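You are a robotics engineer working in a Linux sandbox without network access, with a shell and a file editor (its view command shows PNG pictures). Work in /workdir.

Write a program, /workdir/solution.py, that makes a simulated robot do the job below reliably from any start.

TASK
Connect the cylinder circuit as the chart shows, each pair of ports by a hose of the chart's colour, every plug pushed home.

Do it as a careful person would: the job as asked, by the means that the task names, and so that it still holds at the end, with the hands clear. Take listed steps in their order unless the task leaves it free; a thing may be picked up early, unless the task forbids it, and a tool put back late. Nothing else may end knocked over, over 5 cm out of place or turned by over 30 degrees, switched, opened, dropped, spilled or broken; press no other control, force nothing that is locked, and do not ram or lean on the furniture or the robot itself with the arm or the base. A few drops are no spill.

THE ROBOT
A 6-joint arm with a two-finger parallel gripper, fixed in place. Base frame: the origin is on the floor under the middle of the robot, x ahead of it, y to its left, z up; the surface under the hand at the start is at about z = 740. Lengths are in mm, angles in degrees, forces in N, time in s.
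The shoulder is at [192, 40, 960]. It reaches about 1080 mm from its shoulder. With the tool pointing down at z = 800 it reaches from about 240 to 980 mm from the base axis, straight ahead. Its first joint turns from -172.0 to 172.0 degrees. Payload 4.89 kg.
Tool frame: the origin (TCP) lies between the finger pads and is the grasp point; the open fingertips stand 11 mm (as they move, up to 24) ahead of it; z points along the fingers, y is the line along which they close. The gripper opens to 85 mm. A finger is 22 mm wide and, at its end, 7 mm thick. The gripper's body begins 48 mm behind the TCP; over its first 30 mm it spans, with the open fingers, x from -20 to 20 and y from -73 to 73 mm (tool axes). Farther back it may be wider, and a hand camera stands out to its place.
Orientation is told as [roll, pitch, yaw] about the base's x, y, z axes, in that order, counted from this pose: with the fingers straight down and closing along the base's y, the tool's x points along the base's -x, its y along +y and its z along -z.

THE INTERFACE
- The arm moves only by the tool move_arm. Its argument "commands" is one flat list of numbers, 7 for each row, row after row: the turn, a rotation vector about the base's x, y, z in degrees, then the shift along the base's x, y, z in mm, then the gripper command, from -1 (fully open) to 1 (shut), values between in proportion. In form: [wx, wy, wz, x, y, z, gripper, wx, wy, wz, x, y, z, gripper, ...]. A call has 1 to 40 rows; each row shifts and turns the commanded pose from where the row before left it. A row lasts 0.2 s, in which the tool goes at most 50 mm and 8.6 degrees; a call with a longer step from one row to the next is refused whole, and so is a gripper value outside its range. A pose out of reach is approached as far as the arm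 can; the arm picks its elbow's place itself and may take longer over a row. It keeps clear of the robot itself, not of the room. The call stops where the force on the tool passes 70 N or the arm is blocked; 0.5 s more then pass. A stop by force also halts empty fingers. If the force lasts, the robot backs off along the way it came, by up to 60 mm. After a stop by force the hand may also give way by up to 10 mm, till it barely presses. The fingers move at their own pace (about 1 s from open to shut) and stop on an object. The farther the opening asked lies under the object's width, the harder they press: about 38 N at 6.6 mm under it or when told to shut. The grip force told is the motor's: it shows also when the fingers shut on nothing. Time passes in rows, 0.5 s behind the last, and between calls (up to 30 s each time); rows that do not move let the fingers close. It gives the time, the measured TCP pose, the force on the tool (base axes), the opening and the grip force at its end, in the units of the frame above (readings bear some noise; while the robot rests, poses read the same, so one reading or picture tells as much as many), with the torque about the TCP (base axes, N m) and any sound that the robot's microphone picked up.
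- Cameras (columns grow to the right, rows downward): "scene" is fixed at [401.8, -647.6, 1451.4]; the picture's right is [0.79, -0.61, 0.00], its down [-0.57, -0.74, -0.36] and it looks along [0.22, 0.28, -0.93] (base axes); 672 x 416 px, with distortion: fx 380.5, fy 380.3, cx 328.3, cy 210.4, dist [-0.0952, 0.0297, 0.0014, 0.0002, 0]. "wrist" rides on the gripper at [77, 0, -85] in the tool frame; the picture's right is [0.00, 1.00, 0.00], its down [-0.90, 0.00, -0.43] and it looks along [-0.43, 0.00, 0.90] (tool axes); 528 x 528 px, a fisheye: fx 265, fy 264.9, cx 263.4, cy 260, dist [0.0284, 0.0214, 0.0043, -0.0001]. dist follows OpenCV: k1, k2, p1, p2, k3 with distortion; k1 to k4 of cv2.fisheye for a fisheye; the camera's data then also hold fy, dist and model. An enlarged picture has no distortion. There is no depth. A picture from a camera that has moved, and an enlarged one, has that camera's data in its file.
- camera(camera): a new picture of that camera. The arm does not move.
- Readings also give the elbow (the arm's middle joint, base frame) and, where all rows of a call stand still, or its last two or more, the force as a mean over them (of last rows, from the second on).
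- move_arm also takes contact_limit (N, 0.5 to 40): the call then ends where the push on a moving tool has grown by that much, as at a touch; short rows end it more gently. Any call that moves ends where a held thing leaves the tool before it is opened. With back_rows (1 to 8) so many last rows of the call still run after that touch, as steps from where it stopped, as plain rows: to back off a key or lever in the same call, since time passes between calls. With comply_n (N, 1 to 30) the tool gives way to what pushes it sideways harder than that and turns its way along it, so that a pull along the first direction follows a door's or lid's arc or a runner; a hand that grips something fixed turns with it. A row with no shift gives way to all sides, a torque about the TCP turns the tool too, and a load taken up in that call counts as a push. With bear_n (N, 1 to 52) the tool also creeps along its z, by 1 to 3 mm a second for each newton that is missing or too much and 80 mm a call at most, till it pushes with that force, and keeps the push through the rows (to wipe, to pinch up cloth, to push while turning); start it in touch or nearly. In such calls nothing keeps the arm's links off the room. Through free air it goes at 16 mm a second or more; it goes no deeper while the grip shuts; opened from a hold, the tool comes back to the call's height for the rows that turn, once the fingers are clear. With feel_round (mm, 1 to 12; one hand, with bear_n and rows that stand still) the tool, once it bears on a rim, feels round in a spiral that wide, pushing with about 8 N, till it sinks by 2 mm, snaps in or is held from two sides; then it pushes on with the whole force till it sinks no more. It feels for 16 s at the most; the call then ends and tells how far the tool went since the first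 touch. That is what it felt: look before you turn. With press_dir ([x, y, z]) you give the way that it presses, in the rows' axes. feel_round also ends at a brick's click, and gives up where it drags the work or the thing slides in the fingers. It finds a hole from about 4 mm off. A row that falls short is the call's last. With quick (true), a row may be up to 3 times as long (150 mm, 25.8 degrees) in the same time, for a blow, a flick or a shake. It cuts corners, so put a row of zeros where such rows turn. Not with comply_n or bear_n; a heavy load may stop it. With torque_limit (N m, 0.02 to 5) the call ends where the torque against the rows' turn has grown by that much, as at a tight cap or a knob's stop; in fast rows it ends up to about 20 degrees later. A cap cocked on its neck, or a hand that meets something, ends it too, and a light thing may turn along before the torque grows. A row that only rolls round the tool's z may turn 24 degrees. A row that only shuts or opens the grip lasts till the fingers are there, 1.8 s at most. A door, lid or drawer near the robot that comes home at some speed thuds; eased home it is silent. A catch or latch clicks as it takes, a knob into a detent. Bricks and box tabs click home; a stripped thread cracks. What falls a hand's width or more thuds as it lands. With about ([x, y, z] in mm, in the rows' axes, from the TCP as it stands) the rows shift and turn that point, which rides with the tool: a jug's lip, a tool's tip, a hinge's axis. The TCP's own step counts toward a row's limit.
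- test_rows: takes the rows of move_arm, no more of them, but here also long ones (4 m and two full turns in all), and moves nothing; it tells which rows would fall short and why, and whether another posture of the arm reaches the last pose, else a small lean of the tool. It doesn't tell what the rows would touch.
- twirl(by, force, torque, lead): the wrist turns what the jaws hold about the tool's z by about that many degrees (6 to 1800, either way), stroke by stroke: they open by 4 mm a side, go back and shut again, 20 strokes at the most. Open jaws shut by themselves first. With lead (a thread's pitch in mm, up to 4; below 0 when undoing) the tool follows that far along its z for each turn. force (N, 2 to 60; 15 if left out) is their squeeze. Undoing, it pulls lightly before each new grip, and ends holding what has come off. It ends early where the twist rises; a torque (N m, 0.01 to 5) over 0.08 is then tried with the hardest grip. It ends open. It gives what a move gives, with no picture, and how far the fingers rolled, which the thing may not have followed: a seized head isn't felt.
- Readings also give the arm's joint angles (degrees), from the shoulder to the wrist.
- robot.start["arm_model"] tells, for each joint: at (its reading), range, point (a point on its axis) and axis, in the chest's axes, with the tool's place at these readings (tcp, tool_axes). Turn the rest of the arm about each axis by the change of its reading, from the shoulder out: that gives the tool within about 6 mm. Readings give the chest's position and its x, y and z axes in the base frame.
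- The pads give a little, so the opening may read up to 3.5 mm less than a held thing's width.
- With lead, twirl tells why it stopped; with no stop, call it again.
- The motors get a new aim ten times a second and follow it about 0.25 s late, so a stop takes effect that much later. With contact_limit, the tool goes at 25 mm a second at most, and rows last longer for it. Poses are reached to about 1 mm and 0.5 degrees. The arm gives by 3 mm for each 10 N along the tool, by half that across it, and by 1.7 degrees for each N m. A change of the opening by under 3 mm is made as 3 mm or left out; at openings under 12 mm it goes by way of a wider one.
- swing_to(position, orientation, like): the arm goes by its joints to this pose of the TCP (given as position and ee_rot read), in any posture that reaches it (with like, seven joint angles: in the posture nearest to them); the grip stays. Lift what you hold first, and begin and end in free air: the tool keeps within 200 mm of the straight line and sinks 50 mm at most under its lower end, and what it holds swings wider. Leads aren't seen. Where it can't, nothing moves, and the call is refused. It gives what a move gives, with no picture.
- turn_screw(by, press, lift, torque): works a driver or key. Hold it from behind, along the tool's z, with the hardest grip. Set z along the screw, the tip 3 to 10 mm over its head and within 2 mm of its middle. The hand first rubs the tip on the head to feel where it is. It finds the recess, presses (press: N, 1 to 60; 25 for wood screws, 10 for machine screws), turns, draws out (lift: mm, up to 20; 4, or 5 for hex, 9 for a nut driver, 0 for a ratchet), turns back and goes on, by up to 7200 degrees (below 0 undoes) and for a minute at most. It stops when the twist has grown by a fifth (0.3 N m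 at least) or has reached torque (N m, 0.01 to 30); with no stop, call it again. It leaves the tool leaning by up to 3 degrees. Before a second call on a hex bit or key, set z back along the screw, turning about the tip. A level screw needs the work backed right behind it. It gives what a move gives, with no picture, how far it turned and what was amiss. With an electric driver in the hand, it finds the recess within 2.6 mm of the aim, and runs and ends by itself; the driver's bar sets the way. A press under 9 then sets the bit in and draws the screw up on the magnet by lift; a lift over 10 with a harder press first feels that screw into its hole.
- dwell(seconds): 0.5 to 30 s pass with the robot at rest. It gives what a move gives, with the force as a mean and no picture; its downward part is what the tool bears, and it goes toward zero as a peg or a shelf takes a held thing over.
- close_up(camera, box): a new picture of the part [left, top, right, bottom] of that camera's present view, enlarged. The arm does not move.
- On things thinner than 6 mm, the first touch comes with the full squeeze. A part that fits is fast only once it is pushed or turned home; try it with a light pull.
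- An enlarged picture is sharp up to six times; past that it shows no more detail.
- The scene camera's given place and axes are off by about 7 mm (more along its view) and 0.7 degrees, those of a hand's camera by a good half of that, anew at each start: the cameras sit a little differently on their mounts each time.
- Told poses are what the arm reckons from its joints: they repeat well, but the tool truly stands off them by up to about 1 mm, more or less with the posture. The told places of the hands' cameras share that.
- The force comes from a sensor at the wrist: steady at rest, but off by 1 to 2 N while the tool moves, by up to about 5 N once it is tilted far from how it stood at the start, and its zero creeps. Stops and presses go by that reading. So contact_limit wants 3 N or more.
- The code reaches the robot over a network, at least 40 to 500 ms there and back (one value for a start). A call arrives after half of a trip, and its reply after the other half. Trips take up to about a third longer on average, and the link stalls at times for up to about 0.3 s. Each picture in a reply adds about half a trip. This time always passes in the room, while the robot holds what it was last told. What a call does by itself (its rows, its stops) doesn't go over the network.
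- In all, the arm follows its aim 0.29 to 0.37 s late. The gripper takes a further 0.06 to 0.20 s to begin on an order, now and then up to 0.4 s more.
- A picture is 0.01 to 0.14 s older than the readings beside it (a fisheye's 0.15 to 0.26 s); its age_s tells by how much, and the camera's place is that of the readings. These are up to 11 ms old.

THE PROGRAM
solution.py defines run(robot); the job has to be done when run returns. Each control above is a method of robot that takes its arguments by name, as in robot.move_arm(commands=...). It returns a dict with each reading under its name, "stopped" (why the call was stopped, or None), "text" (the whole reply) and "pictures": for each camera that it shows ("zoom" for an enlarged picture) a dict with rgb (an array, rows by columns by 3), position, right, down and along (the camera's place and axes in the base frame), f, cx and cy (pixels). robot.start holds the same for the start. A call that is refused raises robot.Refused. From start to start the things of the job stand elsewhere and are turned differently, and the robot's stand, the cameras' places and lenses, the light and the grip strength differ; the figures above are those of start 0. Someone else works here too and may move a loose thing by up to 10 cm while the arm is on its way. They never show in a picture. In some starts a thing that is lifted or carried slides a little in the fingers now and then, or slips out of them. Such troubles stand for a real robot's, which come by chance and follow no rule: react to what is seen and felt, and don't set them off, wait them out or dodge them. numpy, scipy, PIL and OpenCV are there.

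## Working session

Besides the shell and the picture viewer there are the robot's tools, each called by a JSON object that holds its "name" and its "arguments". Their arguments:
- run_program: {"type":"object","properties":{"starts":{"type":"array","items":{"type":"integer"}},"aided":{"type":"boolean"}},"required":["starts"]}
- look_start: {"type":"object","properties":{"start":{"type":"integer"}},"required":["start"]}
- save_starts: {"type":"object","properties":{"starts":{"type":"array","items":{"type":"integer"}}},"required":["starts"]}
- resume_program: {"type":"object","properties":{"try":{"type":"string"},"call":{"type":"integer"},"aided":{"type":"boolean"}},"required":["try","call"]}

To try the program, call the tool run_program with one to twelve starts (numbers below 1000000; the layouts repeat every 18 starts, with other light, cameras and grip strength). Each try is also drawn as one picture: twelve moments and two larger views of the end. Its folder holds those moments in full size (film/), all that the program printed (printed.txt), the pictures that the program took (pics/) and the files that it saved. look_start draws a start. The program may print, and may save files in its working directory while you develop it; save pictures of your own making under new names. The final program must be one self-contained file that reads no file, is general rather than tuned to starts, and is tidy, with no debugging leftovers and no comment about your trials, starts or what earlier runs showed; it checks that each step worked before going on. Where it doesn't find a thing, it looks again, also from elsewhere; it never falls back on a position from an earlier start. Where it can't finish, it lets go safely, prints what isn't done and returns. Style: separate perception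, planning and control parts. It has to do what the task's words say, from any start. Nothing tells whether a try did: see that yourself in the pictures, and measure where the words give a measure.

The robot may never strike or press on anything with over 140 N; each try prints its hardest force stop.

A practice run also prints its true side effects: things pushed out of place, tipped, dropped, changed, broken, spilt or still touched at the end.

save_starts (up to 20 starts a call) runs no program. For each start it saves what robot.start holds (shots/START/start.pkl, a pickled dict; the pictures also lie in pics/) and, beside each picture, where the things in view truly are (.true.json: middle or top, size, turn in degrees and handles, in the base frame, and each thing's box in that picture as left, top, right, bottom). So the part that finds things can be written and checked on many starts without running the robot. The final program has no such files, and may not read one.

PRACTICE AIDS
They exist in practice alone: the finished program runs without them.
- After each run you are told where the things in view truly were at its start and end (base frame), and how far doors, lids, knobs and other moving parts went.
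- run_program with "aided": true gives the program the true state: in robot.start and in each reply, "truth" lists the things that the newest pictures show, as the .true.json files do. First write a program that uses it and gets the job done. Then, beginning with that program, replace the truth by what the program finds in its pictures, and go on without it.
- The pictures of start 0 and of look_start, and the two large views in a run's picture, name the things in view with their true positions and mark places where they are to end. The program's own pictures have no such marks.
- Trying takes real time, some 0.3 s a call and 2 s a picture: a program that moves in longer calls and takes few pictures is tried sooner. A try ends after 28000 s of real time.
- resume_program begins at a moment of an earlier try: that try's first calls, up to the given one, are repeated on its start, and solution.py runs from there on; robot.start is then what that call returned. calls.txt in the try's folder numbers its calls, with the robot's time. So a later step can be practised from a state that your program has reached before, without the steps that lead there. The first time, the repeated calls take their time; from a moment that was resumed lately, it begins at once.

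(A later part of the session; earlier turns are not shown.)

```bash
cd /workdir && cat src/10_base.py src/15_world.py src/20_view.py
```

```text
"""Plumb a pneumatic training board as its chart shows.

A plug lies flat and has to go in upright, so the hand takes it leaning over the
hose, pitches through a right angle and pushes it home leaning the other way.

Parts: models of kit and robot, perception, planning, control, and the job itself.
Lengths are in mm, angles in degrees, forces in N.
"""
import itertools
from collections import Counter
from dataclasses import dataclass, field, replace

import cv2
import numpy as np
from scipy import ndimage
from scipy.optimize import least_squares, linear_sum_assignment
from scipy.spatial import cKDTree
from scipy.spatial.transform import Rotation

# =============================================================================
# Models of the kit and the robot
# =============================================================================

# Board frame: origin on the mouth of valve port 1, u from the green to the red
# valve, v towards the cylinder, w up.
PORTS = {
    "P1": (-46, -92), "P2": (0, -92), "P3": (46, -92),
    "green 1": (-138, -35), "green 2": (-138, 13), "red 1": (138, -35), "red 2": (138, 13),
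    "valve 1": (0, 0), "valve 14": (-68, 16), "valve 12": (68, 16),
    "valve 4": (-26, 50), "valve 2": (26, 50), "A": (-108, 130), "B": (68, 130),
}
BLOCKS = {  # u from, u to, v from, v to, w of the top
    "plate": (-190, 190, -133, 157, -37),
    "green": (-175, -121, -102, 33, -12), "red": (121, 175, -102, 33, -12),
    "blue": (-69, 69, -124, -77, -12), "valve": (-86, 86, -28, 67, -12),
    "rear cap": (-125, -91, 100, 144, -12), "front cap": (51, 85, 100, 144, -12),
    "barrel": (-91, 51, 111, 133, -13), "rod": (85, 127, 117, 127, -19),
    "knob": (127, 149, 112, 132, -14), "inlet": (-92, -69, -110, -90, -14),
}
BUTTONS = ((-148, -80), (148, -80))
BUTTON_RADIUS, BUTTON_TOP = 17, -2
COLLAR_RADIUS, RING_RADIUS = 10.5, 3.7
PORT_HEIGHT = 48.2            # port mouths over the table
TABLE_GUESS = 740.0

# A plug is placed by the middle of its coloured body; its axis points to the tip.
BODY_RADIUS, BODY_HALF = 7.0, 13.0
TIP_END, CONE_END = 26.0, 21.0
HOSE_RADIUS, HOSE_LENGTH = 2.0, 305.0
TRACE_STEP = 5.0                  # between the points that stand for a hose
SEATED = 13.0                     # a plug that is home: its centre over the port's mouth
HOME_DEPTH = TIP_END - SEATED     # and its tip under the mouth
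COLOURS = ("blue", "yellow", "black")

UP = np.array([0.0, 0.0, 1.0])
TOOL_DOWN = np.diag([-1.0, 1.0, -1.0])
CAMERA_AT = np.array([77.0, 0.0, -85.0])
FULL_GAP = 85.0


def unit(v):
    v = np.asarray(v, float)
    return v / np.maximum(np.linalg.norm(v, axis=-1, keepdims=True), 1e-9)


def wrap(angle):
    return (angle + 180.0) % 360.0 - 180.0


def heading(v):
    return np.degrees(np.arctan2(v[..., 1], v[..., 0]))


def level(angle):
    """Horizontal unit vector(s) of a heading."""
    a = np.radians(angle)
    return np.stack([np.cos(a), np.sin(a), np.zeros_like(a)], -1)


def turn(axis, angle):
    return Rotation.from_rotvec(unit(axis) * angle, degrees=True).as_matrix()


def tool_rotation(angles):
    """Tool axes (columns) for [roll, pitch, yaw]; takes a stack of them as well."""
    return Rotation.from_euler("xyz", angles, degrees=True).as_matrix() @ TOOL_DOWN


def tool_angles(rot):
    return Rotation.from_matrix(rot @ TOOL_DOWN).as_euler("xyz", degrees=True)


def lattice(*axes):
    """All combinations of the given coordinates, one per row."""
    return np.stack(np.meshgrid(*axes, indexing="ij"), -1).reshape(-1, len(axes)).astype(float)


def ramp(x, low, high):
    return np.clip((x - low) / (high - low), 0.0, 1.0).astype(np.float32)


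@dataclass
class Frame:
    """A level frame: an origin and the heading of its first axis."""
    origin: np.ndarray
    yaw: float

    @property
    def axes(self):
        return turn(UP, self.yaw)

    def world(self, local):
        return np.asarray(local, float) @ self.axes.T + self.origin

    def local(self, world):
        return (np.asarray(world, float) - self.origin) @ self.axes


class Board(Frame):
    @property
    def table(self):
        return self.origin[2] - PORT_HEIGHT

    def port(self, name):
        return self.world((*PORTS[name], 0))


class Kinematics:
    """Closed-form joint angles of the six-joint arm in its elbow-up, wrist-up posture."""

    def __init__(self, start):
        model = start["arm_model"]
        point, axis = np.array(model["point"], float), np.array(model["axis"], float)
        side = axis[1]

        def in_plane(v):
            return np.linalg.norm(v - (v @ side) * side)

        self.base = np.array(start["chest position"], float) + point[0]
        self.upper, self.fore = in_plane(point[3] - point[1]), in_plane(point[4] - point[3])
        self.offset = (point[5] - point[0]) @ side
        self.link = abs((point[6] - point[5]) @ axis[5])
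        self.tool = (np.array(model["tcp"]) - point[5]) @ axis[6]
        self.limits = np.array(model["range"], float)[[0, 1, 3, 4, 5, 6]]

    def solve(self, pos, rot):
        """Joint angles, whether they are usable, and points on the links, for stacks of poses."""
        z = rot[..., 2]
        wrist = pos - self.tool * z - self.base
        reach = np.maximum(np.hypot(wrist[..., 0], wrist[..., 1]), 1e-6)
        q1 = heading(wrist) - np.degrees(np.arcsin(np.clip(self.offset / reach, -1, 1)))
        out, side = level(q1), level(q1 + 90)
        pitch = np.arctan2(-np.sum(z * out, -1), -z[..., 2])
        link = np.cos(pitch)[..., None] * out - np.sin(pitch)[..., None] * UP
        joint4 = wrist - self.link * link
        a, b = np.sum(joint4 * out, -1), joint4[..., 2]
        cos3 = (a * a + b * b - self.upper ** 2 - self.fore ** 2) / (2 * self.upper * self.fore)
        q3 = np.arccos(np.clip(cos3, -1, 1))
        q2 = np.arctan2(a, b) - np.arctan2(self.fore * np.sin(q3), self.upper + self.fore * np.cos(q3))
        q5 = np.arccos(np.clip(np.sum(z * side, -1), -1, 1))
        q6 = np.arctan2(np.sum(rot[..., 0] * np.cross(link, z), -1), -np.sum(rot[..., 0] * link, -1))
        q = np.stack([wrap(q1)] + [np.degrees(x) for x in (q2, q3, q2 + q3 - pitch, q5, q6)], -1)
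        margin = np.array([5, 3, 12, 5, 5, 3])
        ok = np.all((q > self.limits[:, 0] + margin) & (q < self.limits[:, 1] - margin), -1)
        ok &= (reach > self.offset + 110) & (q[..., 4] > 18) & (q[..., 4] < 162)
        forearm = joint4 - self.offset * side
        elbow = self.upper * (np.sin(q2)[..., None] * out + np.cos(q2)[..., None] * UP)
        links = np.stack([wrist, wrist - 45 * z, joint4, forearm, 0.7 * forearm + 0.3 * elbow], -2)
        return q, ok, links + self.base


CHART_HALF_WIDTH, CHART_SLOPE, CHART_TILT = 212.0, 306.0, 60.0
CHART_SCALE, CHART_ORIGIN = 0.9, 130.3    # of the drawn board; valve port 1 from the card's foot


class Chart(Frame):
    """The tent card; its origin is the middle of its front foot."""
    links = ()                        # the hoses that it shows: port, port, colour

    def drawn(self, u, v):
        """Where the card shows a place of the board."""
        rise = CHART_ORIGIN + CHART_SCALE * v
        tilt = np.radians(CHART_TILT)
        return self.world((CHART_SCALE * u, rise * np.cos(tilt), rise * np.sin(tilt)))


@dataclass(eq=False)
class Plug:
    colour: str
    centre: np.ndarray
    axis: np.ndarray
    score: float = 1.0
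    port: str = None                  # where it is seated
    partner: "Plug" = field(default=None, repr=False)
    hose: np.ndarray = field(default=None, repr=False)   # points from its rear onwards
    sureness: float = 0.0             # that the hose ends at the partner

    def at(self, along):
        return self.centre + np.multiply.outer(along, self.axis)

    def flanks(self, other):
        """Whether it lies side by side with another plug."""
        offset = self.centre - other.centre
        return 12 < np.linalg.norm(np.cross(offset, other.axis)) < 21 and abs(offset @ other.axis) < 20


def clutter_of(plugs, but=None):
    """Hoses and loose plugs as rows of x, y, z, radius. The hose right behind plug `but` is left out."""
    rows = []
    for plug in plugs:
        if plug.hose is not None and (but is None or plug.partner is not but):
            hose = plug.hose[5:] if plug is but else plug.hose
            rows.append(np.c_[hose, np.full(len(hose), HOSE_RADIUS)])
        if plug is not but and plug.port is None:
            along = np.arange(-20, 25, 4.0)
            rows.append(np.c_[plug.at(along), np.interp(along, (-20, -8, 8, 16), (3, BODY_RADIUS, BODY_RADIUS, 3))])
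    return merged(rows)


def merged(clutters):
    rows = np.concatenate([np.zeros((0, 4)), *clutters])
    return rows[np.unique(np.rint(rows / (4, 4, 4, 1)), axis=0, return_index=True)[1]]


def off_clutter(points, clutter):
    """Distances to the nearest clutter, in as many dimensions as the points have."""
    size = points.shape[-1]
    return cKDTree(clutter[:, :size]).query(points)[0] if len(clutter) else np.full(points.shape[:-1], np.inf)


def uncrossed(plug, clutter):
    """How far from a plug its hose runs before it meets other clutter or itself."""
    hose = plug.hose[:, :2]
    apart = np.linalg.norm(hose[:, None] - hose, axis=2)
    crossed = np.triu(apart < 6, 12).any(1) | (off_clutter(hose, clutter) < 6)
    return TRACE_STEP * np.argmax(np.r_[crossed, True])


class Terrain:
    """Heights of everything rigid: table, board, chart and seated plugs."""
    STEP, U0, V0 = 2.0, -760.0, -300.0
    WALL, TABLE_HALF = 470.0, 560.0
    LOOP_TOP, LOOP_REACH = 228.0, 230.0    # of a seated plug's hose: over the table, and from its port

    def __init__(self, board, front_edge, chart=None):
        self.board, self.front_edge, self.chart = board, front_edge, chart
        self.seated = {}              # port -> colour
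        self.maps = {}

    def seat(self, port, colour):
        if colour is None:
            self.seated.pop(port, None)
        else:
            self.seated[port] = colour
        self.maps = {}

    def seated_plug(self, port):
        return Plug(self.seated[port], self.board.port(port) + SEATED * UP, -UP, port=port)

    def build(self, margin):
        u, v = np.meshgrid(np.arange(self.U0, -self.U0, self.STEP), np.arange(self.V0, 600, self.STEP),
                           indexing="ij")
        w = np.full(u.shape, -PORT_HEIGHT, np.float32)
        for u0, u1, v0, v1, top in BLOCKS.values():
            inside = (u > u0 - margin) & (u < u1 + margin) & (v > v0 - margin) & (v < v1 + margin)
            w[inside] = np.maximum(w[inside], top)
        discs = [(at, BUTTON_RADIUS, BUTTON_TOP + 3) for at in BUTTONS]
        discs += [(at, COLLAR_RADIUS, 0) for at in PORTS.values()]
        discs += [(PORTS[port], BODY_RADIUS, SEATED + CONE_END + 3) for port in self.seated]
        for (cu, cv), radius, top in discs:
            inside = np.hypot(u - cu, v - cv) < radius + margin
            w[inside] = np.maximum(w[inside], top)
        if self.chart is not None:
            card = self.chart.local(self.board.world(np.stack([u, v, 0 * u], -1)))
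            tilt, keep = np.radians(CHART_TILT), margin + 10 if margin else 0
            slope = np.minimum((card[..., 1] + keep) * np.tan(tilt), CHART_SLOPE * np.sin(tilt) + keep)
            beside = np.abs(card[..., 0]) > CHART_HALF_WIDTH + keep
            w = np.maximum(w, np.where(beside, 0, slope) - PORT_HEIGHT)
        w[v > self.WALL] = 2000
        return (w + self.board.origin[2]).astype(np.float32)

    def height(self, points, margin=0.0):
        """The top of what stands at the points' places, widened by a margin."""
        if margin not in self.maps:
            self.maps[margin] = self.build(margin)
        grid, local = self.maps[margin], self.board.local(points)
        i = np.clip(np.rint((local[..., 0] - self.U0) / self.STEP).astype(int), 0, grid.shape[0] - 1)
        j = np.clip(np.rint((local[..., 1] - self.V0) / self.STEP).astype(int), 0, grid.shape[1] - 1)
        return grid[i, j]

    def canopy(self, points):
        """The height up to which the seated plugs' hoses may stand."""
        nearest = np.full(points.shape[:-1], self.LOOP_REACH)
        for port in self.seated:
            nearest = np.minimum(nearest, np.linalg.norm((points - self.board.port(port))[..., :2], axis=-1))
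        return self.board.table + self.LOOP_TOP * np.sqrt(1 - (nearest / self.LOOP_REACH) ** 2)

    def distances(self, origin, rays):
        """How far rays run before they meet one of the board's blocks."""
        start, steps = self.board.local(origin), (1 / (rays @ self.board.axes + 1e-9)).astype(np.float32)
        nearest = np.full(len(rays), 5000, np.float32)
        for u0, u1, v0, v1, top in BLOCKS.values():
            a, b = ((corner - start).astype(np.float32) * steps for corner in ((u0, v0, -PORT_HEIGHT), (u1, v1, top)))
            enter, leave = np.minimum(a, b).max(1), np.maximum(a, b).min(1)
            nearest = np.where((enter < leave) & (enter > 0), np.minimum(nearest, enter), nearest)
        return nearest

    def from_edge(self, points):
        """Distance from the table's front edge, positive on the table."""
        local = self.board.local(points)
        return local[..., 1] - self.front_edge[0] - self.front_edge[1] * local[..., 0]


def hand_boxes(gap):
    """The hand as boxes in the tool frame: x from, x to, y from, y to, z from, z to."""
    g = gap / 2
    tip = 24 - 13 * (gap / FULL_GAP) ** 2.5
    finger = [(-11, 11, g, g + 7.5, tip - 38, tip), (-11, 11, g + 7, g + 14, tip - 40, tip - 6),
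              (-19, 19, g + 3, min(g + 34, 70), -48, tip - 37), (-20, 20, g + 20, min(g + 56, 73), -72, -38)]
    mirrored = [(x0, x1, -y1, -y0, z0, z1) for x0, x1, y0, y1, z0, z1 in finger]
    body = [(-20, 20, -42, 42, -98, -48), (-55, -32, -17, 17, -118, -79), (37, 70, -6, 6, -123, -99)]
    return np.array(finger + mirrored + body, float)


# =============================================================================
# Perception
# =============================================================================

FULL_FIT, HALF_FIT = 0.4, 0.32    # the least score of a plug, and of one that lies against its like
CAMERA_KEYS = ("position", "right", "down", "along")


def moved(picture, pos, rot):
    """A picture with its camera turned by `rot` and then shifted by `pos`."""
    camera = {key: rot @ picture[key] for key in CAMERA_KEYS}
    return {**picture, **camera, "position": camera["position"] + pos}


class View:
    """A picture with its camera. `mount` corrects the told camera: a shift and a rotation vector."""

    def __init__(self, picture, mount=None, balance=None, target=None, hand=None):
        self.picture = picture
        self.target = target          # the point it was aimed at
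        self.hand = hand              # tool position, tool axes and finger gap when it was taken
        self.rgb = np.asarray(picture["rgb"], np.float32)
        if balance is not None:
            self.rgb = self.rgb * balance.astype(np.float32)
        self.height, self.width = self.rgb.shape[:2]
        self.focal = np.array([picture["f"], picture.get("fy", picture["f"])], float)
        self.centre = np.array([picture["cx"], picture["cy"]], float)
        self.cache = {}
        self.remount(np.zeros(6) if mount is None else mount)

    def remount(self, mount):
        told = np.array([self.picture[k] for k in ("right", "down", "along")], float).T
        self.origin = np.asarray(self.picture["position"], float) + told @ mount[:3]
        self.axes = told @ Rotation.from_rotvec(mount[3:], degrees=True).as_matrix()

    def project(self, points):
        c = (np.asarray(points, float) - self.origin) @ self.axes
        model, k = self.picture.get("model"), self.picture.get("dist")
        if model == "fisheye":
            r = np.maximum(np.hypot(c[..., 0], c[..., 1]), 1e-9)
            t = np.minimum(np.arctan2(r, c[..., 2]), 1.6)
            xy = c[..., :2] * (t * np.polyval([*k[3::-1], 1], t * t) / r)[..., None]
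        else:
            xy = c[..., :2] / np.maximum(c[..., 2:], 1e-3)
            if model == "radial":
                r2 = np.minimum(np.sum(xy * xy, -1, keepdims=True), 3.0)
                xy = xy * (1 + r2 * (k[0] + r2 * (k[1] + r2 * k[4])))
        return xy * self.focal + self.centre

    def rays(self, pixels):
        """Directions through pixels of an undistorted picture."""
        xy = (np.asarray(pixels, float) - self.centre) / self.focal
        return unit(np.concatenate([xy, np.ones_like(xy[..., :1])], -1) @ self.axes.T)

    def shows(self, point):
        x, y = self.project(point)
        return 0 < x < self.width and 0 < y < self.height

    def scale(self, point):
        """Pixels per mm at a point."""
        return self.focal[0] / max((point - self.origin) @ self.axes[:, 2], 1.0)

    def sample(self, image, points, outside=0.0):
        """Values of an image of this view where the points appear."""
        pixels = np.clip(self.project(points), -99, 9999).astype(np.float32)
        shape, flat = pixels.shape[:-1], pixels.reshape(-1, 2)
        count = len(flat)
        flat = np.concatenate([flat, np.zeros((-count % 1024, 2), np.float32)]).reshape(-1, 1024, 2)
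        values = cv2.remap(image, flat, None, cv2.INTER_LINEAR, borderValue=(outside,) * 4)
        return values.reshape(-1, *image.shape[2:])[:count].reshape(*shape, *image.shape[2:])

    def flatten(self, image, frame, us, vs, w=0.0, outside=0.0):
        """The image laid on a level plane of a frame, indexed [u, v]."""
        points = frame.world(lattice(us, vs, [w])).reshape(len(us), len(vs), 3)
        return self.sample(image, points, outside)

    @property
    def grey(self):
        if "grey" not in self.cache:
            self.cache["grey"] = self.rgb.mean(2)
        return self.cache["grey"]

    def tint(self, colour):
        """How strongly each pixel has a hue, whatever its brightness."""
        r, g, b = cv2.split(cv2.GaussianBlur(self.rgb, (0, 0), 0.6))
        excess = {"red": r - np.maximum(g, b), "green": g - np.maximum(r, b),
                  "blue": b - np.maximum(r, g), "yellow": np.minimum(r, g) - b}[colour]
        return excess / (np.maximum(np.maximum(r, g), b) + 30)


def blobs(mask, smallest, largest):
    """Centres (as array indices) of a mask's patches within a range of areas."""
    _, _, stats, centres = cv2.connectedComponentsWithStats(mask.astype(np.uint8))
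    area = stats[1:, cv2.CC_STAT_AREA]
    return centres[1:, ::-1][(area >= smallest) & (area <= largest)]


def spot_board(view):
    """Rough board pose from its red, green and blue blocks, or None."""
    step, span = 4.0, np.arange(-1200, 1200, 4.0)
    top = Frame(np.array([0, 0, TABLE_GUESS + PORT_HEIGHT - 18]), 0.0)
    found = {}
    for colour, least in (("red", 0.3), ("green", 0.16), ("blue", 0.13)):
        mask = view.flatten(view.tint(colour), top, span, span) > least
        mask = cv2.morphologyEx(mask.astype(np.uint8), cv2.MORPH_CLOSE, np.ones((3, 3)))
        mask = cv2.morphologyEx(mask, cv2.MORPH_OPEN, np.ones((4, 4)))
        found[colour] = blobs(mask, 2000 / step ** 2, 20000 / step ** 2) * step + span[0]
    middle = {c: np.reshape(BLOCKS[c][:4], (2, 2)).mean(1) for c in found}
    best, least = None, 30.0
    for red, green, blue in itertools.product(*found.values()):
        board = Board(np.array([0, 0, TABLE_GUESS + PORT_HEIGHT]), heading(red - green))
        model = np.array(list(middle.values())) @ board.axes[:2, :2].T
        shifts = np.array([red, green, blue]) - model
        misfit = np.linalg.norm(shifts - shifts.mean(0), axis=1).max()
        if misfit < least:
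            board.origin[:2] = shifts.mean(0)
            best, least = board, misfit
    return best


def align_ports(view, board):
    """The board pose near a rough one that best lays the port pattern on dark collars."""
    us, vs = np.arange(-190, 190.0), np.arange(-140, 180.0)
    bright = view.flatten(view.rgb.max(2), board, us, vs, -2, outside=128.0)
    dark = np.log(cv2.blur(bright, (27, 27)) + 15) - np.log(cv2.blur(bright, (13, 13)) + 15)
    trials = lattice(np.arange(-20, 21), np.arange(-20, 21))
    best = (-np.inf,)
    for yaw in np.arange(-6, 6.1, 0.5):
        ports = np.array(list(PORTS.values())) @ turn(UP, yaw)[:2, :2].T - (us[0], vs[0])
        cells = np.rint(trials[:, None] + ports).astype(int)
        score = np.minimum(dark[cells[..., 0], cells[..., 1]], 0.5).sum(1)
        if score.max() > best[0]:
            best = (score.max(), trials[score.argmax()], yaw)
    return Board(board.world((*best[1], 0)), board.yaw + best[2])


def find_ring(view, near, search=4.0):
    """The middle of the bright ring on a port's mouth, on the level of `near`, or None."""
    step = 0.2
    span = np.arange(-6.4 - search, 6.41 + search, step)
    patch = view.flatten(view.grey, Frame(near, 0.0), span, span, outside=np.nan)
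    if np.isnan(patch).any():
        return None
    radius = np.hypot(*np.meshgrid(*[np.arange(-6.4, 6.41, step)] * 2))
    ring = np.exp(-0.5 * ((radius - RING_RADIUS) / 0.6) ** 2).astype(np.float32)
    used = ((radius > 2.0) & (radius < 6.4)).astype(np.float32)
    match = np.nan_to_num(cv2.matchTemplate(np.log(patch + 25), ring, cv2.TM_CCOEFF_NORMED, mask=used))
    peak = np.array(np.unravel_index(match.argmax(), match.shape))
    if match.max() < 0.55 or peak.min() == 0 or peak.max() == len(match) - 1:
        return None
    around = match[peak[0] - 1:peak[0] + 2, peak[1] - 1:peak[1] + 2]
    fine = np.array(ndimage.center_of_mass(around - around.min())) - 1
    return near + np.append((peak + fine) * step - search, 0)


def sight_ports(view, board, search=4.0):
    """Pixels of the port mouths that the view shows, by name."""
    rings = {name: find_ring(view, board.port(name), search) for name in PORTS}
    return {name: view.project(ring) for name, ring in rings.items() if ring is not None}


def calibrate(views, sightings, board, mount):
    """Board pose and camera mount that explain the sighted ports, and the typical miss in pixels."""
    def misses(x):
        trial, out = Board(x[:3], x[3]), []
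        for view, seen in zip(views, sightings):
            view.remount(x[4:])
            if seen:
                out.append(view.project([trial.port(name) for name in seen]) - list(seen.values()))
        return np.concatenate([np.ravel(np.concatenate(out)), x[4:7] / 15, x[7:] / 2])

    fit = least_squares(misses, np.r_[board.origin, board.yaw, mount], loss="soft_l1", f_scale=0.5)
    return Board(fit.x[:3], fit.x[3]), fit.x[4:], np.median(np.abs(misses(fit.x)))


def grey_balance(view, board):
    """Channel gains that make the board's metal plate and the table grey."""
    patch = view.flatten(view.rgb, board, np.arange(-300, 300, 4), np.arange(-130, 160, 4), -PORT_HEIGHT)
    pixels = patch.reshape(-1, 3)
    pixels = pixels[(pixels.min(1) > 0.65 * pixels.max(1)) & (pixels.min(1) > 40) & (pixels.max(1) < 245)]
    return np.median(pixels.mean(1, keepdims=True) / pixels, axis=0)


def find_front_edge(view, board):
    """The table's edge in front of the board, as v = offset + slope * u."""
    us, vs = np.arange(-380, 381, 10.0), np.arange(-380, -120, 2.0)
    light = np.log(view.flatten(view.grey, board, us, vs, -PORT_HEIGHT, outside=np.nan) + 10)
    rise = np.clip(np.nan_to_num(light[:, 4:] - light[:, :-4]), 0, 0.6)
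    lines = lattice(np.arange(-330, -134, 2), np.arange(-0.35, 0.35, 0.005))
    cells = np.rint((lines[:, :1] + lines[:, 1:] * us - vs[2]) / 2).astype(int)
    inside = (cells >= 0) & (cells < rise.shape[1])
    score = (rise[np.arange(len(us)), np.where(inside, cells, 0)] * inside).sum(1)
    return lines[score.argmax()]
```

```bash
cd /workdir && cat src/25_detect.py src/27_hand.py
```

```text
def colour_masks(view):
    """Soft masks of the three hose colours."""
    if "masks" not in view.cache:
        smooth = cv2.GaussianBlur(view.rgb, (0, 0), 0.6)
        value, chroma = smooth.max(2), np.ptp(smooth, axis=2)
        reach = int(24 * view.scale(view.target)) | 1
        around = cv2.morphologyEx(value, cv2.MORPH_CLOSE, np.ones((reach, reach)))
        lit = np.percentile(value[::4, ::4], 65)
        view.cache["masks"] = {
            "blue": ramp(view.tint("blue"), 0.12, 0.32), "yellow": ramp(view.tint("yellow"), 0.12, 0.4),
            "black": ramp(value / np.clip(around, 0.6 * lit, 1.1 * lit), 0.6, 0.3) * ramp(chroma, 36, 22)}
    return view.cache["masks"]


def read_chart(view, table):
    """The chart with the hoses that it shows, or None."""
    blank = Chart(np.array([0, 0, table]), 0.0)
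    green_dot, red_dot = (blank.drawn(*at) for at in BUTTONS)
    dots = []
    for colour, least in (("green", 0.25), ("red", 0.45)):
        rays = view.rays(blobs(view.tint(colour) > least, 60, 2500)[:, ::-1])
        dots.append(view.origin + rays * ((red_dot[2] - view.origin[2]) / rays[:, 2:]))
    masks, best = colour_masks(view), None
    for green, red in itertools.product(*dots):
        if abs(np.linalg.norm(red - green) - np.linalg.norm(red_dot - green_dot)) > 15:
            continue
        chart = Chart(np.zeros(3), heading(red - green))
        chart.origin = (red + green) / 2 - chart.world((red_dot + green_dot) / 2) + table * UP
        chart.links = []
        for a, b in itertools.combinations(PORTS, 2):
            start, end = chart.drawn(*PORTS[a]), chart.drawn(*PORTS[b])
            along = unit(end - start)
            line = np.linspace(start + 16 * along, end - 16 * along, 24)
            strip = line[:, None] + np.outer([-2, 0, 2], unit(np.cross(along, view.axes[:, 2])))
            chart.links += [(a, b, colour) for colour in COLOURS
                            if np.mean(view.sample(masks[colour], strip).max(1) > 0.6) > 0.9]
        ends = [port for link in chart.links for port in link[:2]]
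        if len(ends) == len(set(ends)) and len(chart.links) > len(best.links if best else ()):
            best = chart
    return best


def paint(mask, view, points):
    """Set the outline of a convex body in a mask."""
    if np.min((points - view.origin) @ view.axes[:, 2]) > 5:
        hull = cv2.convexHull(np.clip(view.project(points), -5000, 5000).astype(np.float32))
        cv2.fillConvexPoly(mask, np.rint(hull).astype(np.int32), 1)


def backdrop(view, terrain):
    """Per pixel: where its ray meets the table's plane, and how far off the board is along it."""
    if "backdrop" not in view.cache:
        rays = view.rays(lattice(np.arange(view.height), np.arange(view.width))[:, ::-1])
        ground = view.origin + rays * ((terrain.board.table - view.origin[2]) / np.minimum(rays[:, 2:], -1e-3))
        view.cache["backdrop"] = ground, terrain.distances(view.origin, rays).reshape(view.height, view.width)
    return view.cache["backdrop"]


def lookalikes(view, terrain, colour):
    """Mask of the fixed things that have a hose's colour themselves."""
    mask, board = np.zeros((view.height, view.width), np.uint8), terrain.board
    circle = level(np.arange(0, 360, 30.0))

    def block(name):
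        u0, u1, v0, v1, top = BLOCKS[name]
        paint(mask, view, board.world(lattice((u0 - 2, u1 + 2), (v0 - 2, v1 + 2), (-39, top + 1))))

    def drum(at, radius, top):
        rim = circle * radius + (*at, top)
        paint(mask, view, board.world(np.concatenate([rim, rim * (1, 1, 0) - 13 * UP])))

    block({"blue": "blue", "yellow": "inlet", "black": "knob"}[colour])
    if colour == "black":
        for at in PORTS.values():
            drum(at, COLLAR_RADIUS + 1, 0.5)
        for at in BUTTONS:
            drum(at, BUTTON_RADIUS + 1, BUTTON_TOP)
    ground = backdrop(view, terrain)[0]
    local = board.local(ground)
    away = (terrain.from_edge(ground) < 3) | (np.abs(local[:, 0]) > terrain.TABLE_HALF)
    away |= local[:, 1] > terrain.WALL - 60
    if colour != "yellow":
        mask |= away.reshape(mask.shape)
    chart = terrain.chart
    for a, b, drawn in chart.links if chart else ():
        if drawn == colour:
            paint(mask, view, np.array([chart.drawn(*at) for port in (a, b) for at in PORTS[port] + 7 * circle[:, :2]]))
    return mask > 0


class Sight:
    """Several views of one place, as evidence from -1 to 1 that a point has a hose's colour."""

    def __init__(self, views, terrain):
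        self.views, self.terrain = views, terrain

    def evidence(self, view, colour, blur):
        key = (colour, blur)
        if (colour, 0) not in view.cache:
            raw = 2 * colour_masks(view)[colour] - 1
            raw = np.where(lookalikes(view, self.terrain, colour), np.minimum(raw, 0), raw)
            hand = np.zeros(raw.shape, np.uint8)
            pos, rot, gap = view.hand
            for box in hand_boxes(gap):
                paint(hand, view, lattice(*(box.reshape(3, 2) + (-3, 3))) @ rot.T + pos)
            view.cache[colour, 0] = np.where(hand > 0, 0, raw).astype(np.float32)
        if key not in view.cache:
            blurred = cv2.GaussianBlur(view.cache[colour, 0], (0, 0), blur * view.scale(view.target))
            view.cache[key] = np.dstack([blurred, backdrop(view, self.terrain)[1]])
        return view.cache[key]

    def look(self, view, colour, points, blur):
        """One view's evidence at points; none where they are outside it or behind the board's blocks."""
        seen = view.sample(self.evidence(view, colour, blur), points, np.nan)
        return np.where(np.linalg.norm(points - view.origin, axis=-1) > seen[..., 1] + 12, np.nan, seen[..., 0])

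    def support(self, colour, points, blur):
        return self.pool([self.look(view, colour, points, blur) for view in self.views])

    def pool(self, values):
        """The mean over the views that show a place; few such views count for less."""
        values = np.array(values)
        return np.nansum(values, 0) / np.maximum(np.isfinite(values).sum(0), min(3, len(self.views)))

    def body_score(self, colour, centres, axes, blur=1.0):
        """How well cylinders fit: their colour just inside the outline and none just outside."""
        sides = lattice((-9, -3, 3, 9), (-1, 1))
        ends = lattice((-1, 1), (-4.5, 4.5))
        fits = []
        for view in self.views:
            if not view.shows(centres[0]):
                continue
            total = 0.0
            ray = unit(centres - view.origin)
            across = np.cross(axes, ray)
            sine = np.maximum(np.linalg.norm(across, axis=1, keepdims=True), 0.35)
            across = unit(across)
            end = BODY_HALF + 5.4 * np.sqrt(1 - np.minimum(sine, 1) ** 2) / sine
            for sign, depth in ((1, -1.6), (-1, 1.6)):
                along = np.hstack([np.tile(sides[:, 0], (len(ray), 1))] + [ends[:, 0] * (end + depth / sine)] * 2)
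                aside = np.concatenate([sides[:, 1] * (BODY_RADIUS + depth), ends[:, 1], ends[:, 1] * 1.1])
                points = centres[:, None] + along[..., None] * axes[:, None] + aside[:, None] * across[:, None]
                total = total + sign * np.nan_to_num(self.look(view, colour, points, blur)).mean(1) / 2
            fits.append(total)
        sunk = sum(np.maximum(self.terrain.height(p) + BODY_RADIUS * np.hypot(*axes.T[:2]) - 2 - p[:, 2], 0)
                   for p in (centres - 9 * axes, centres + 9 * axes))
        return self.pool(fits) - 0.03 * sunk

    def fit_body(self, colour, centre, axis=None):
        """The cylinder near a place that fits best, as a plug whose direction is still open."""
        rng = np.random.default_rng(0)
        if axis is None:
            axes = unit(rng.normal(size=(600, 3)) * (1, 1, 0.6))
            centres = centre + rng.normal(size=(600, 3)) * 2.5
            best = self.body_score(colour, centres, axes, 2.0).argmax()
            centre, axis = centres[best], axes[best]
        for spread in (3.0, 2.0, 1.5, 1.0, 0.7, 0.5, 0.35):
            centres = centre + rng.normal(size=(160, 3)) * spread
            axes = unit(axis + rng.normal(size=(160, 3)) * spread * 0.09)
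            elite = np.argsort(-self.body_score(colour, centres, axes, 2.0 if spread > 1.5 else 1.0))[:10]
            centre, axis = centres[elite].mean(0), unit(axes[elite].mean(0))
        return Plug(colour, centre, axis, float(self.body_score(colour, centre[None], axis[None])[0]))

    def seeds(self, colour):
        """Places where all views show a patch of the colour as thick as a plug."""
        found = []
        heights = self.terrain.board.table + np.arange(5, 130, 2.0)
        for view in self.views:
            thick = self.evidence(view, colour, 3.5)[..., 0]
            reach = int(10 * view.scale(view.target)) | 1
            peaks = (thick > 0.2) & (thick >= cv2.dilate(thick, np.ones((reach, reach))))
            for ray in view.rays(blobs(peaks, 1, np.inf)[:, ::-1]):
                points = view.origin + np.outer((heights - view.origin[2]) / min(ray[2], -0.05), ray)
                support = self.support(colour, points, 3.5) - 2.0 * (points[:, 2] < self.terrain.height(points) + 3)
                if support.max() > 0.25:
                    found.append((support.max(), points[support.argmax()]))
        return [point for _, point in sorted(found, key=lambda item: -item[0])]

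    def trace(self, plug, length=HOSE_LENGTH + 30, width=160):
        """Follow the hose from a plug's rear with a beam of bending paths.

        Gives, for each step, the paths' points, scores and parents.
        """
        bends = [(0, 0)] + [(b, r) for b, n in ((9, 6), (20, 9), (36, 9)) for r in np.arange(n) * 360 / n]
        bend, roll = np.radians(bends).T
        cost = 0.9 * bend ** 2
        points, ways, scores = plug.at(-CONE_END + 2)[None], -plug.axis[None], np.zeros(1)
        steps = []
        for _ in range(int(length / TRACE_STEP)):
            a = unit(np.cross(ways, (0.31, 0.17, 0.93)))
            b = np.cross(ways, a)
            ways = (np.cos(bend)[:, None] * ways[:, None] + np.sin(bend)[:, None]
                    * (np.cos(roll)[:, None] * a[:, None] + np.sin(roll)[:, None] * b[:, None]))
            points = points[:, None] + TRACE_STEP * ways
            gain = self.support(plug.colour, points, 0.8)
            gain -= 0.3 * np.clip(self.terrain.height(points) - points[..., 2], 0, 4)
            points, ways, scores = points.reshape(-1, 3), ways.reshape(-1, 3), (scores[:, None] + gain - cost).ravel()
            order = np.argsort(-scores)[:12 * width]
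            cells = np.rint(np.hstack([points[order] / 2.0, ways[order] * 2.0])).astype(np.int64)
            _, first = np.unique(cells @ (2053 ** np.arange(6, dtype=np.int64)), return_index=True)
            keep = order[np.sort(first)[:width]]
            points, ways, scores = points[keep], ways[keep], scores[keep]
            steps.append((points, scores, keep // len(bend)))
        return steps

    def orient(self, plug):
        """Turn a fitted body so that its axis points away from its hose; gives how clear that was."""
        flipped = Plug(plug.colour, plug.centre, -plug.axis)
        ahead, behind = (self.trace(p, 30, 30)[-1][1][0] for p in (flipped, plug))
        if ahead > behind:
            plug.axis = -plug.axis
        return abs(ahead - behind), max(ahead, behind)

    def loose_plugs(self, colour):
        seated = [self.terrain.seated_plug(port).centre for port in self.terrain.seated]
        plugs, tried = [], list(seated)
        for seed in self.seeds(colour):
            if all(np.linalg.norm(seed - other) > 9 for other in tried):
                plug = self.fit_body(colour, seed)
                tried += [seed, plug.centre]
                if plug.score > HALF_FIT and all(np.linalg.norm(plug.centre - c) > 13 for c in seated):
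                    plugs.append(plug)
        plugs.sort(key=lambda p: -p.score)
        plugs = [p for i, p in enumerate(plugs) if all(np.linalg.norm(p.centre - q.centre) > 13 for q in plugs[:i])]
        clear = [plug for plug in plugs if plug.score > FULL_FIT]
        plugs = [p for p in plugs if p in clear or any(p.flanks(q) for q in clear)]
        return [plug for plug in plugs if self.orient(plug)[1] > 0.5]

    def follow(self, plug, others):
        """Trace a plug's hose; gives the best path to each plug it may end at, and to none, with a score."""
        steps = self.trace(plug)

        def path(last, index):
            points = []
            for step in steps[last::-1]:
                points.append(step[0][index])
                index = step[2][index]
            return np.array(points[::-1])

        full = int(HOSE_LENGTH / TRACE_STEP) - 1
        options = {None: (steps[full][1][0] / full, path(full, 0))}
        for other in others:
            arrivals = [(scores - np.linalg.norm(points - other.at(-CONE_END - 3), axis=1) / 1.5
                         - abs(k - full) * 0.3) / (k + 1) for k, (points, scores, _) in enumerate(steps)]
            last = max(range(int(0.75 * full), len(steps)), key=lambda k: arrivals[k].max())
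            options[other] = (arrivals[last].max(), path(last, arrivals[last].argmax()))
        return options

    def survey(self, colours=COLOURS):
        """The loose and the seated plugs of some colours, each with its hose and, if seen, its partner."""
        result = []
        for colour in colours:
            plugs = self.loose_plugs(colour)
            plugs += [self.terrain.seated_plug(port) for port, c in self.terrain.seated.items() if c == colour]
            links = []
            for plug in plugs:
                options = self.follow(plug, [other for other in plugs if other is not plug])
                score, path = options.pop(None)
                plug.hose = path[:np.cumsum(np.r_[0, self.support(colour, path, 0.8) - 0.45]).argmax()]
                links += [(score, plug, other, path) for other, (score, path) in options.items()]
            for score, plug, other, path in sorted(links, key=lambda link: -link[0]):
                if score > 0.3 and plug.partner is None and other.partner is None:
                    plug.partner, plug.hose, other.partner, other.hose = other, path, plug, path[::-1]
                    plug.sureness = other.sureness = score
            traced = clutter_of([plug for plug in plugs if plug.partner])    # a crossing can look like a plug
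            result += [p for p in plugs if p.partner or p.score > 0.6 or off_clutter(p.centre, traced) > 8]
        return result



def plug_edges():
    """A plug's edges as seen from its side (along, towards the camera, across), and their normals."""
    rims = [(26, 2.0, 50, 6), (25, 3.0, 50, 4), (13, 7.0, 60, 10), (-12, 7.0, 45, 2), (-13, 4.5, 60, 10),
            (-21, 2.5, 50, 8)]
    points = []
    for along, radius, spread, count in rims:
        angles = np.radians(np.linspace(-spread, spread, count))
        points += [(along, radius * np.cos(a), radius * np.sin(a), 1, 0, 0) for a in angles]
    for (first, last), radii, count in (((14.5, 24.5), (3, 3), 6), ((-11, 12), (7, 7), 6), ((-14, -20), (4.3, 3.2), 3)):
        for along, radius in np.linspace((first, radii[0]), (last, radii[1]), count):
            points += [(along, radius ** 2 / 125, side * radius, 0, 0, 1) for side in (-1, 1)]
    return np.array(points).reshape(-1, 2, 3)


PLUG_EDGES = plug_edges()
SEATED_EDGES = PLUG_EDGES[PLUG_EDGES[:, 0, 0] <= BODY_HALF]


def edge_score(view, centres, axes, blur, edges=PLUG_EDGES):
    """From 0 to 1, how sharp a view is across the edges of plugs at trial places."""
    if ("smooth", blur) not in view.cache:
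        view.cache["smooth", blur] = cv2.GaussianBlur(np.sqrt(view.rgb + 6), (0, 0), blur * view.scale(view.target))
    across = unit(np.cross(axes, view.origin - centres))
    frames = np.stack([axes, np.cross(across, axes), across], 1)
    inner, outer = (view.sample(view.cache["smooth", blur], centres[:, None] + (edges[:, 0] + shift) @ frames)
                    for shift in (-blur * edges[:, 1], blur * edges[:, 1]))
    step = np.linalg.norm(inner - outer, axis=2)
    return np.mean(step / (step + 1.4), 1)


def sharpen(plug, views):
    """Move a roughly fitted plug on to its edges, which shadows do not blur as they do its outline."""
    rng, shape = np.random.default_rng(0), (600, 3)
    centres, axes = plug.centre, plug.axis
    for spread, blur in ((1.4, 0.7), (1.0, 0.5), (0.7, 0.5), (0.5, 0.35), (0.35, 0.35), (0.25, 0.25), (0.18, 0.25)):
        centres = np.resize(centres, shape) + rng.normal(size=shape) * spread
        axes = unit(np.resize(axes, shape) + rng.normal(size=shape) * spread * 0.057)
        elite = np.argsort(-sum(edge_score(view, centres, axes, blur) for view in views))[:20]
        centres, axes = centres[elite], axes[elite]
    plug.centre, plug.axis = centres[:10].mean(0), unit(axes[:10].mean(0))


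def fit_height(plug, views):
    """How far over its place at home a port's plug stands, and a score."""
    heights = np.arange(-2, 12, 0.25)
    centres, axes = plug.centre + np.outer(heights, UP), np.tile(-UP, (len(heights), 1))
    scores = np.mean([edge_score(view, centres, axes, 0.5, SEATED_EDGES) for view in views], 0)
    return heights[scores.argmax()], scores.max()


def fit_held(view, centre, lean):
    """The tip (tool frame) and lean of a held plug from its edges, near an expected hold; and a score."""
    pos, rot, _ = view.hand
    axis = np.array([np.sin(np.radians(lean)), 0, np.cos(np.radians(lean))])
    moves = np.array([axis, np.cross((0, 1, 0), axis), (0, 1, 0)])

    def placed(trials):
        tilt, skew = np.radians(lean + trials[:, 3]), np.radians(trials[:, 4])
        return centre + trials[:, :3] @ moves, unit(np.stack([np.sin(tilt), skew, np.cos(tilt)], 1))

    def score(trials, blur):
        centres, axes = placed(trials)
        return edge_score(view, centres @ rot.T + pos, axes @ rot.T, blur)

    def best_of(trials, blur, count):
        prior = 0.004 * np.log1p((trials / (3.0, 1.5, 0.6, 3.0, 2.0)) ** 2).sum(1)
        return trials[np.argsort(prior - score(trials, blur))[:count]]

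    rng = np.random.default_rng(0)
    trials = lattice(np.arange(-10, 10.1, 0.3), np.arange(-6, 6.1, 1.5), [0], np.arange(-25, 26, 5), [0])
    trials = best_of(trials, 0.3, 100)[:, None] + lattice([0], [0], np.arange(-1, 1.1, 0.25), [0], np.arange(-5, 6))
    trials = best_of(trials.reshape(-1, 5), 0.2, 40)
    sight = moves @ ((view.origin - pos) @ rot - centre)
    for spread in (1.0, 0.8, 0.6, 0.5, 0.4, 0.3, 0.2, 0.2):
        steps = rng.normal(size=(1200, 5)) * spread * (0.2, 1.0, 0.15, 2.5, 0.7)
        steps[:, 0] += steps[:, 1] * sight[0] / sight[1]
        trials = best_of(np.repeat(trials, 30, axis=0) + steps, 0.2 if spread > 0.6 else 0.12, 40)
    best = trials[:10].mean(0, keepdims=True)
    centres, axes = placed(best)
    return centres[0] + TIP_END * axes[0], lean + best[0, 3], float(score(best, 0.12)[0])
```

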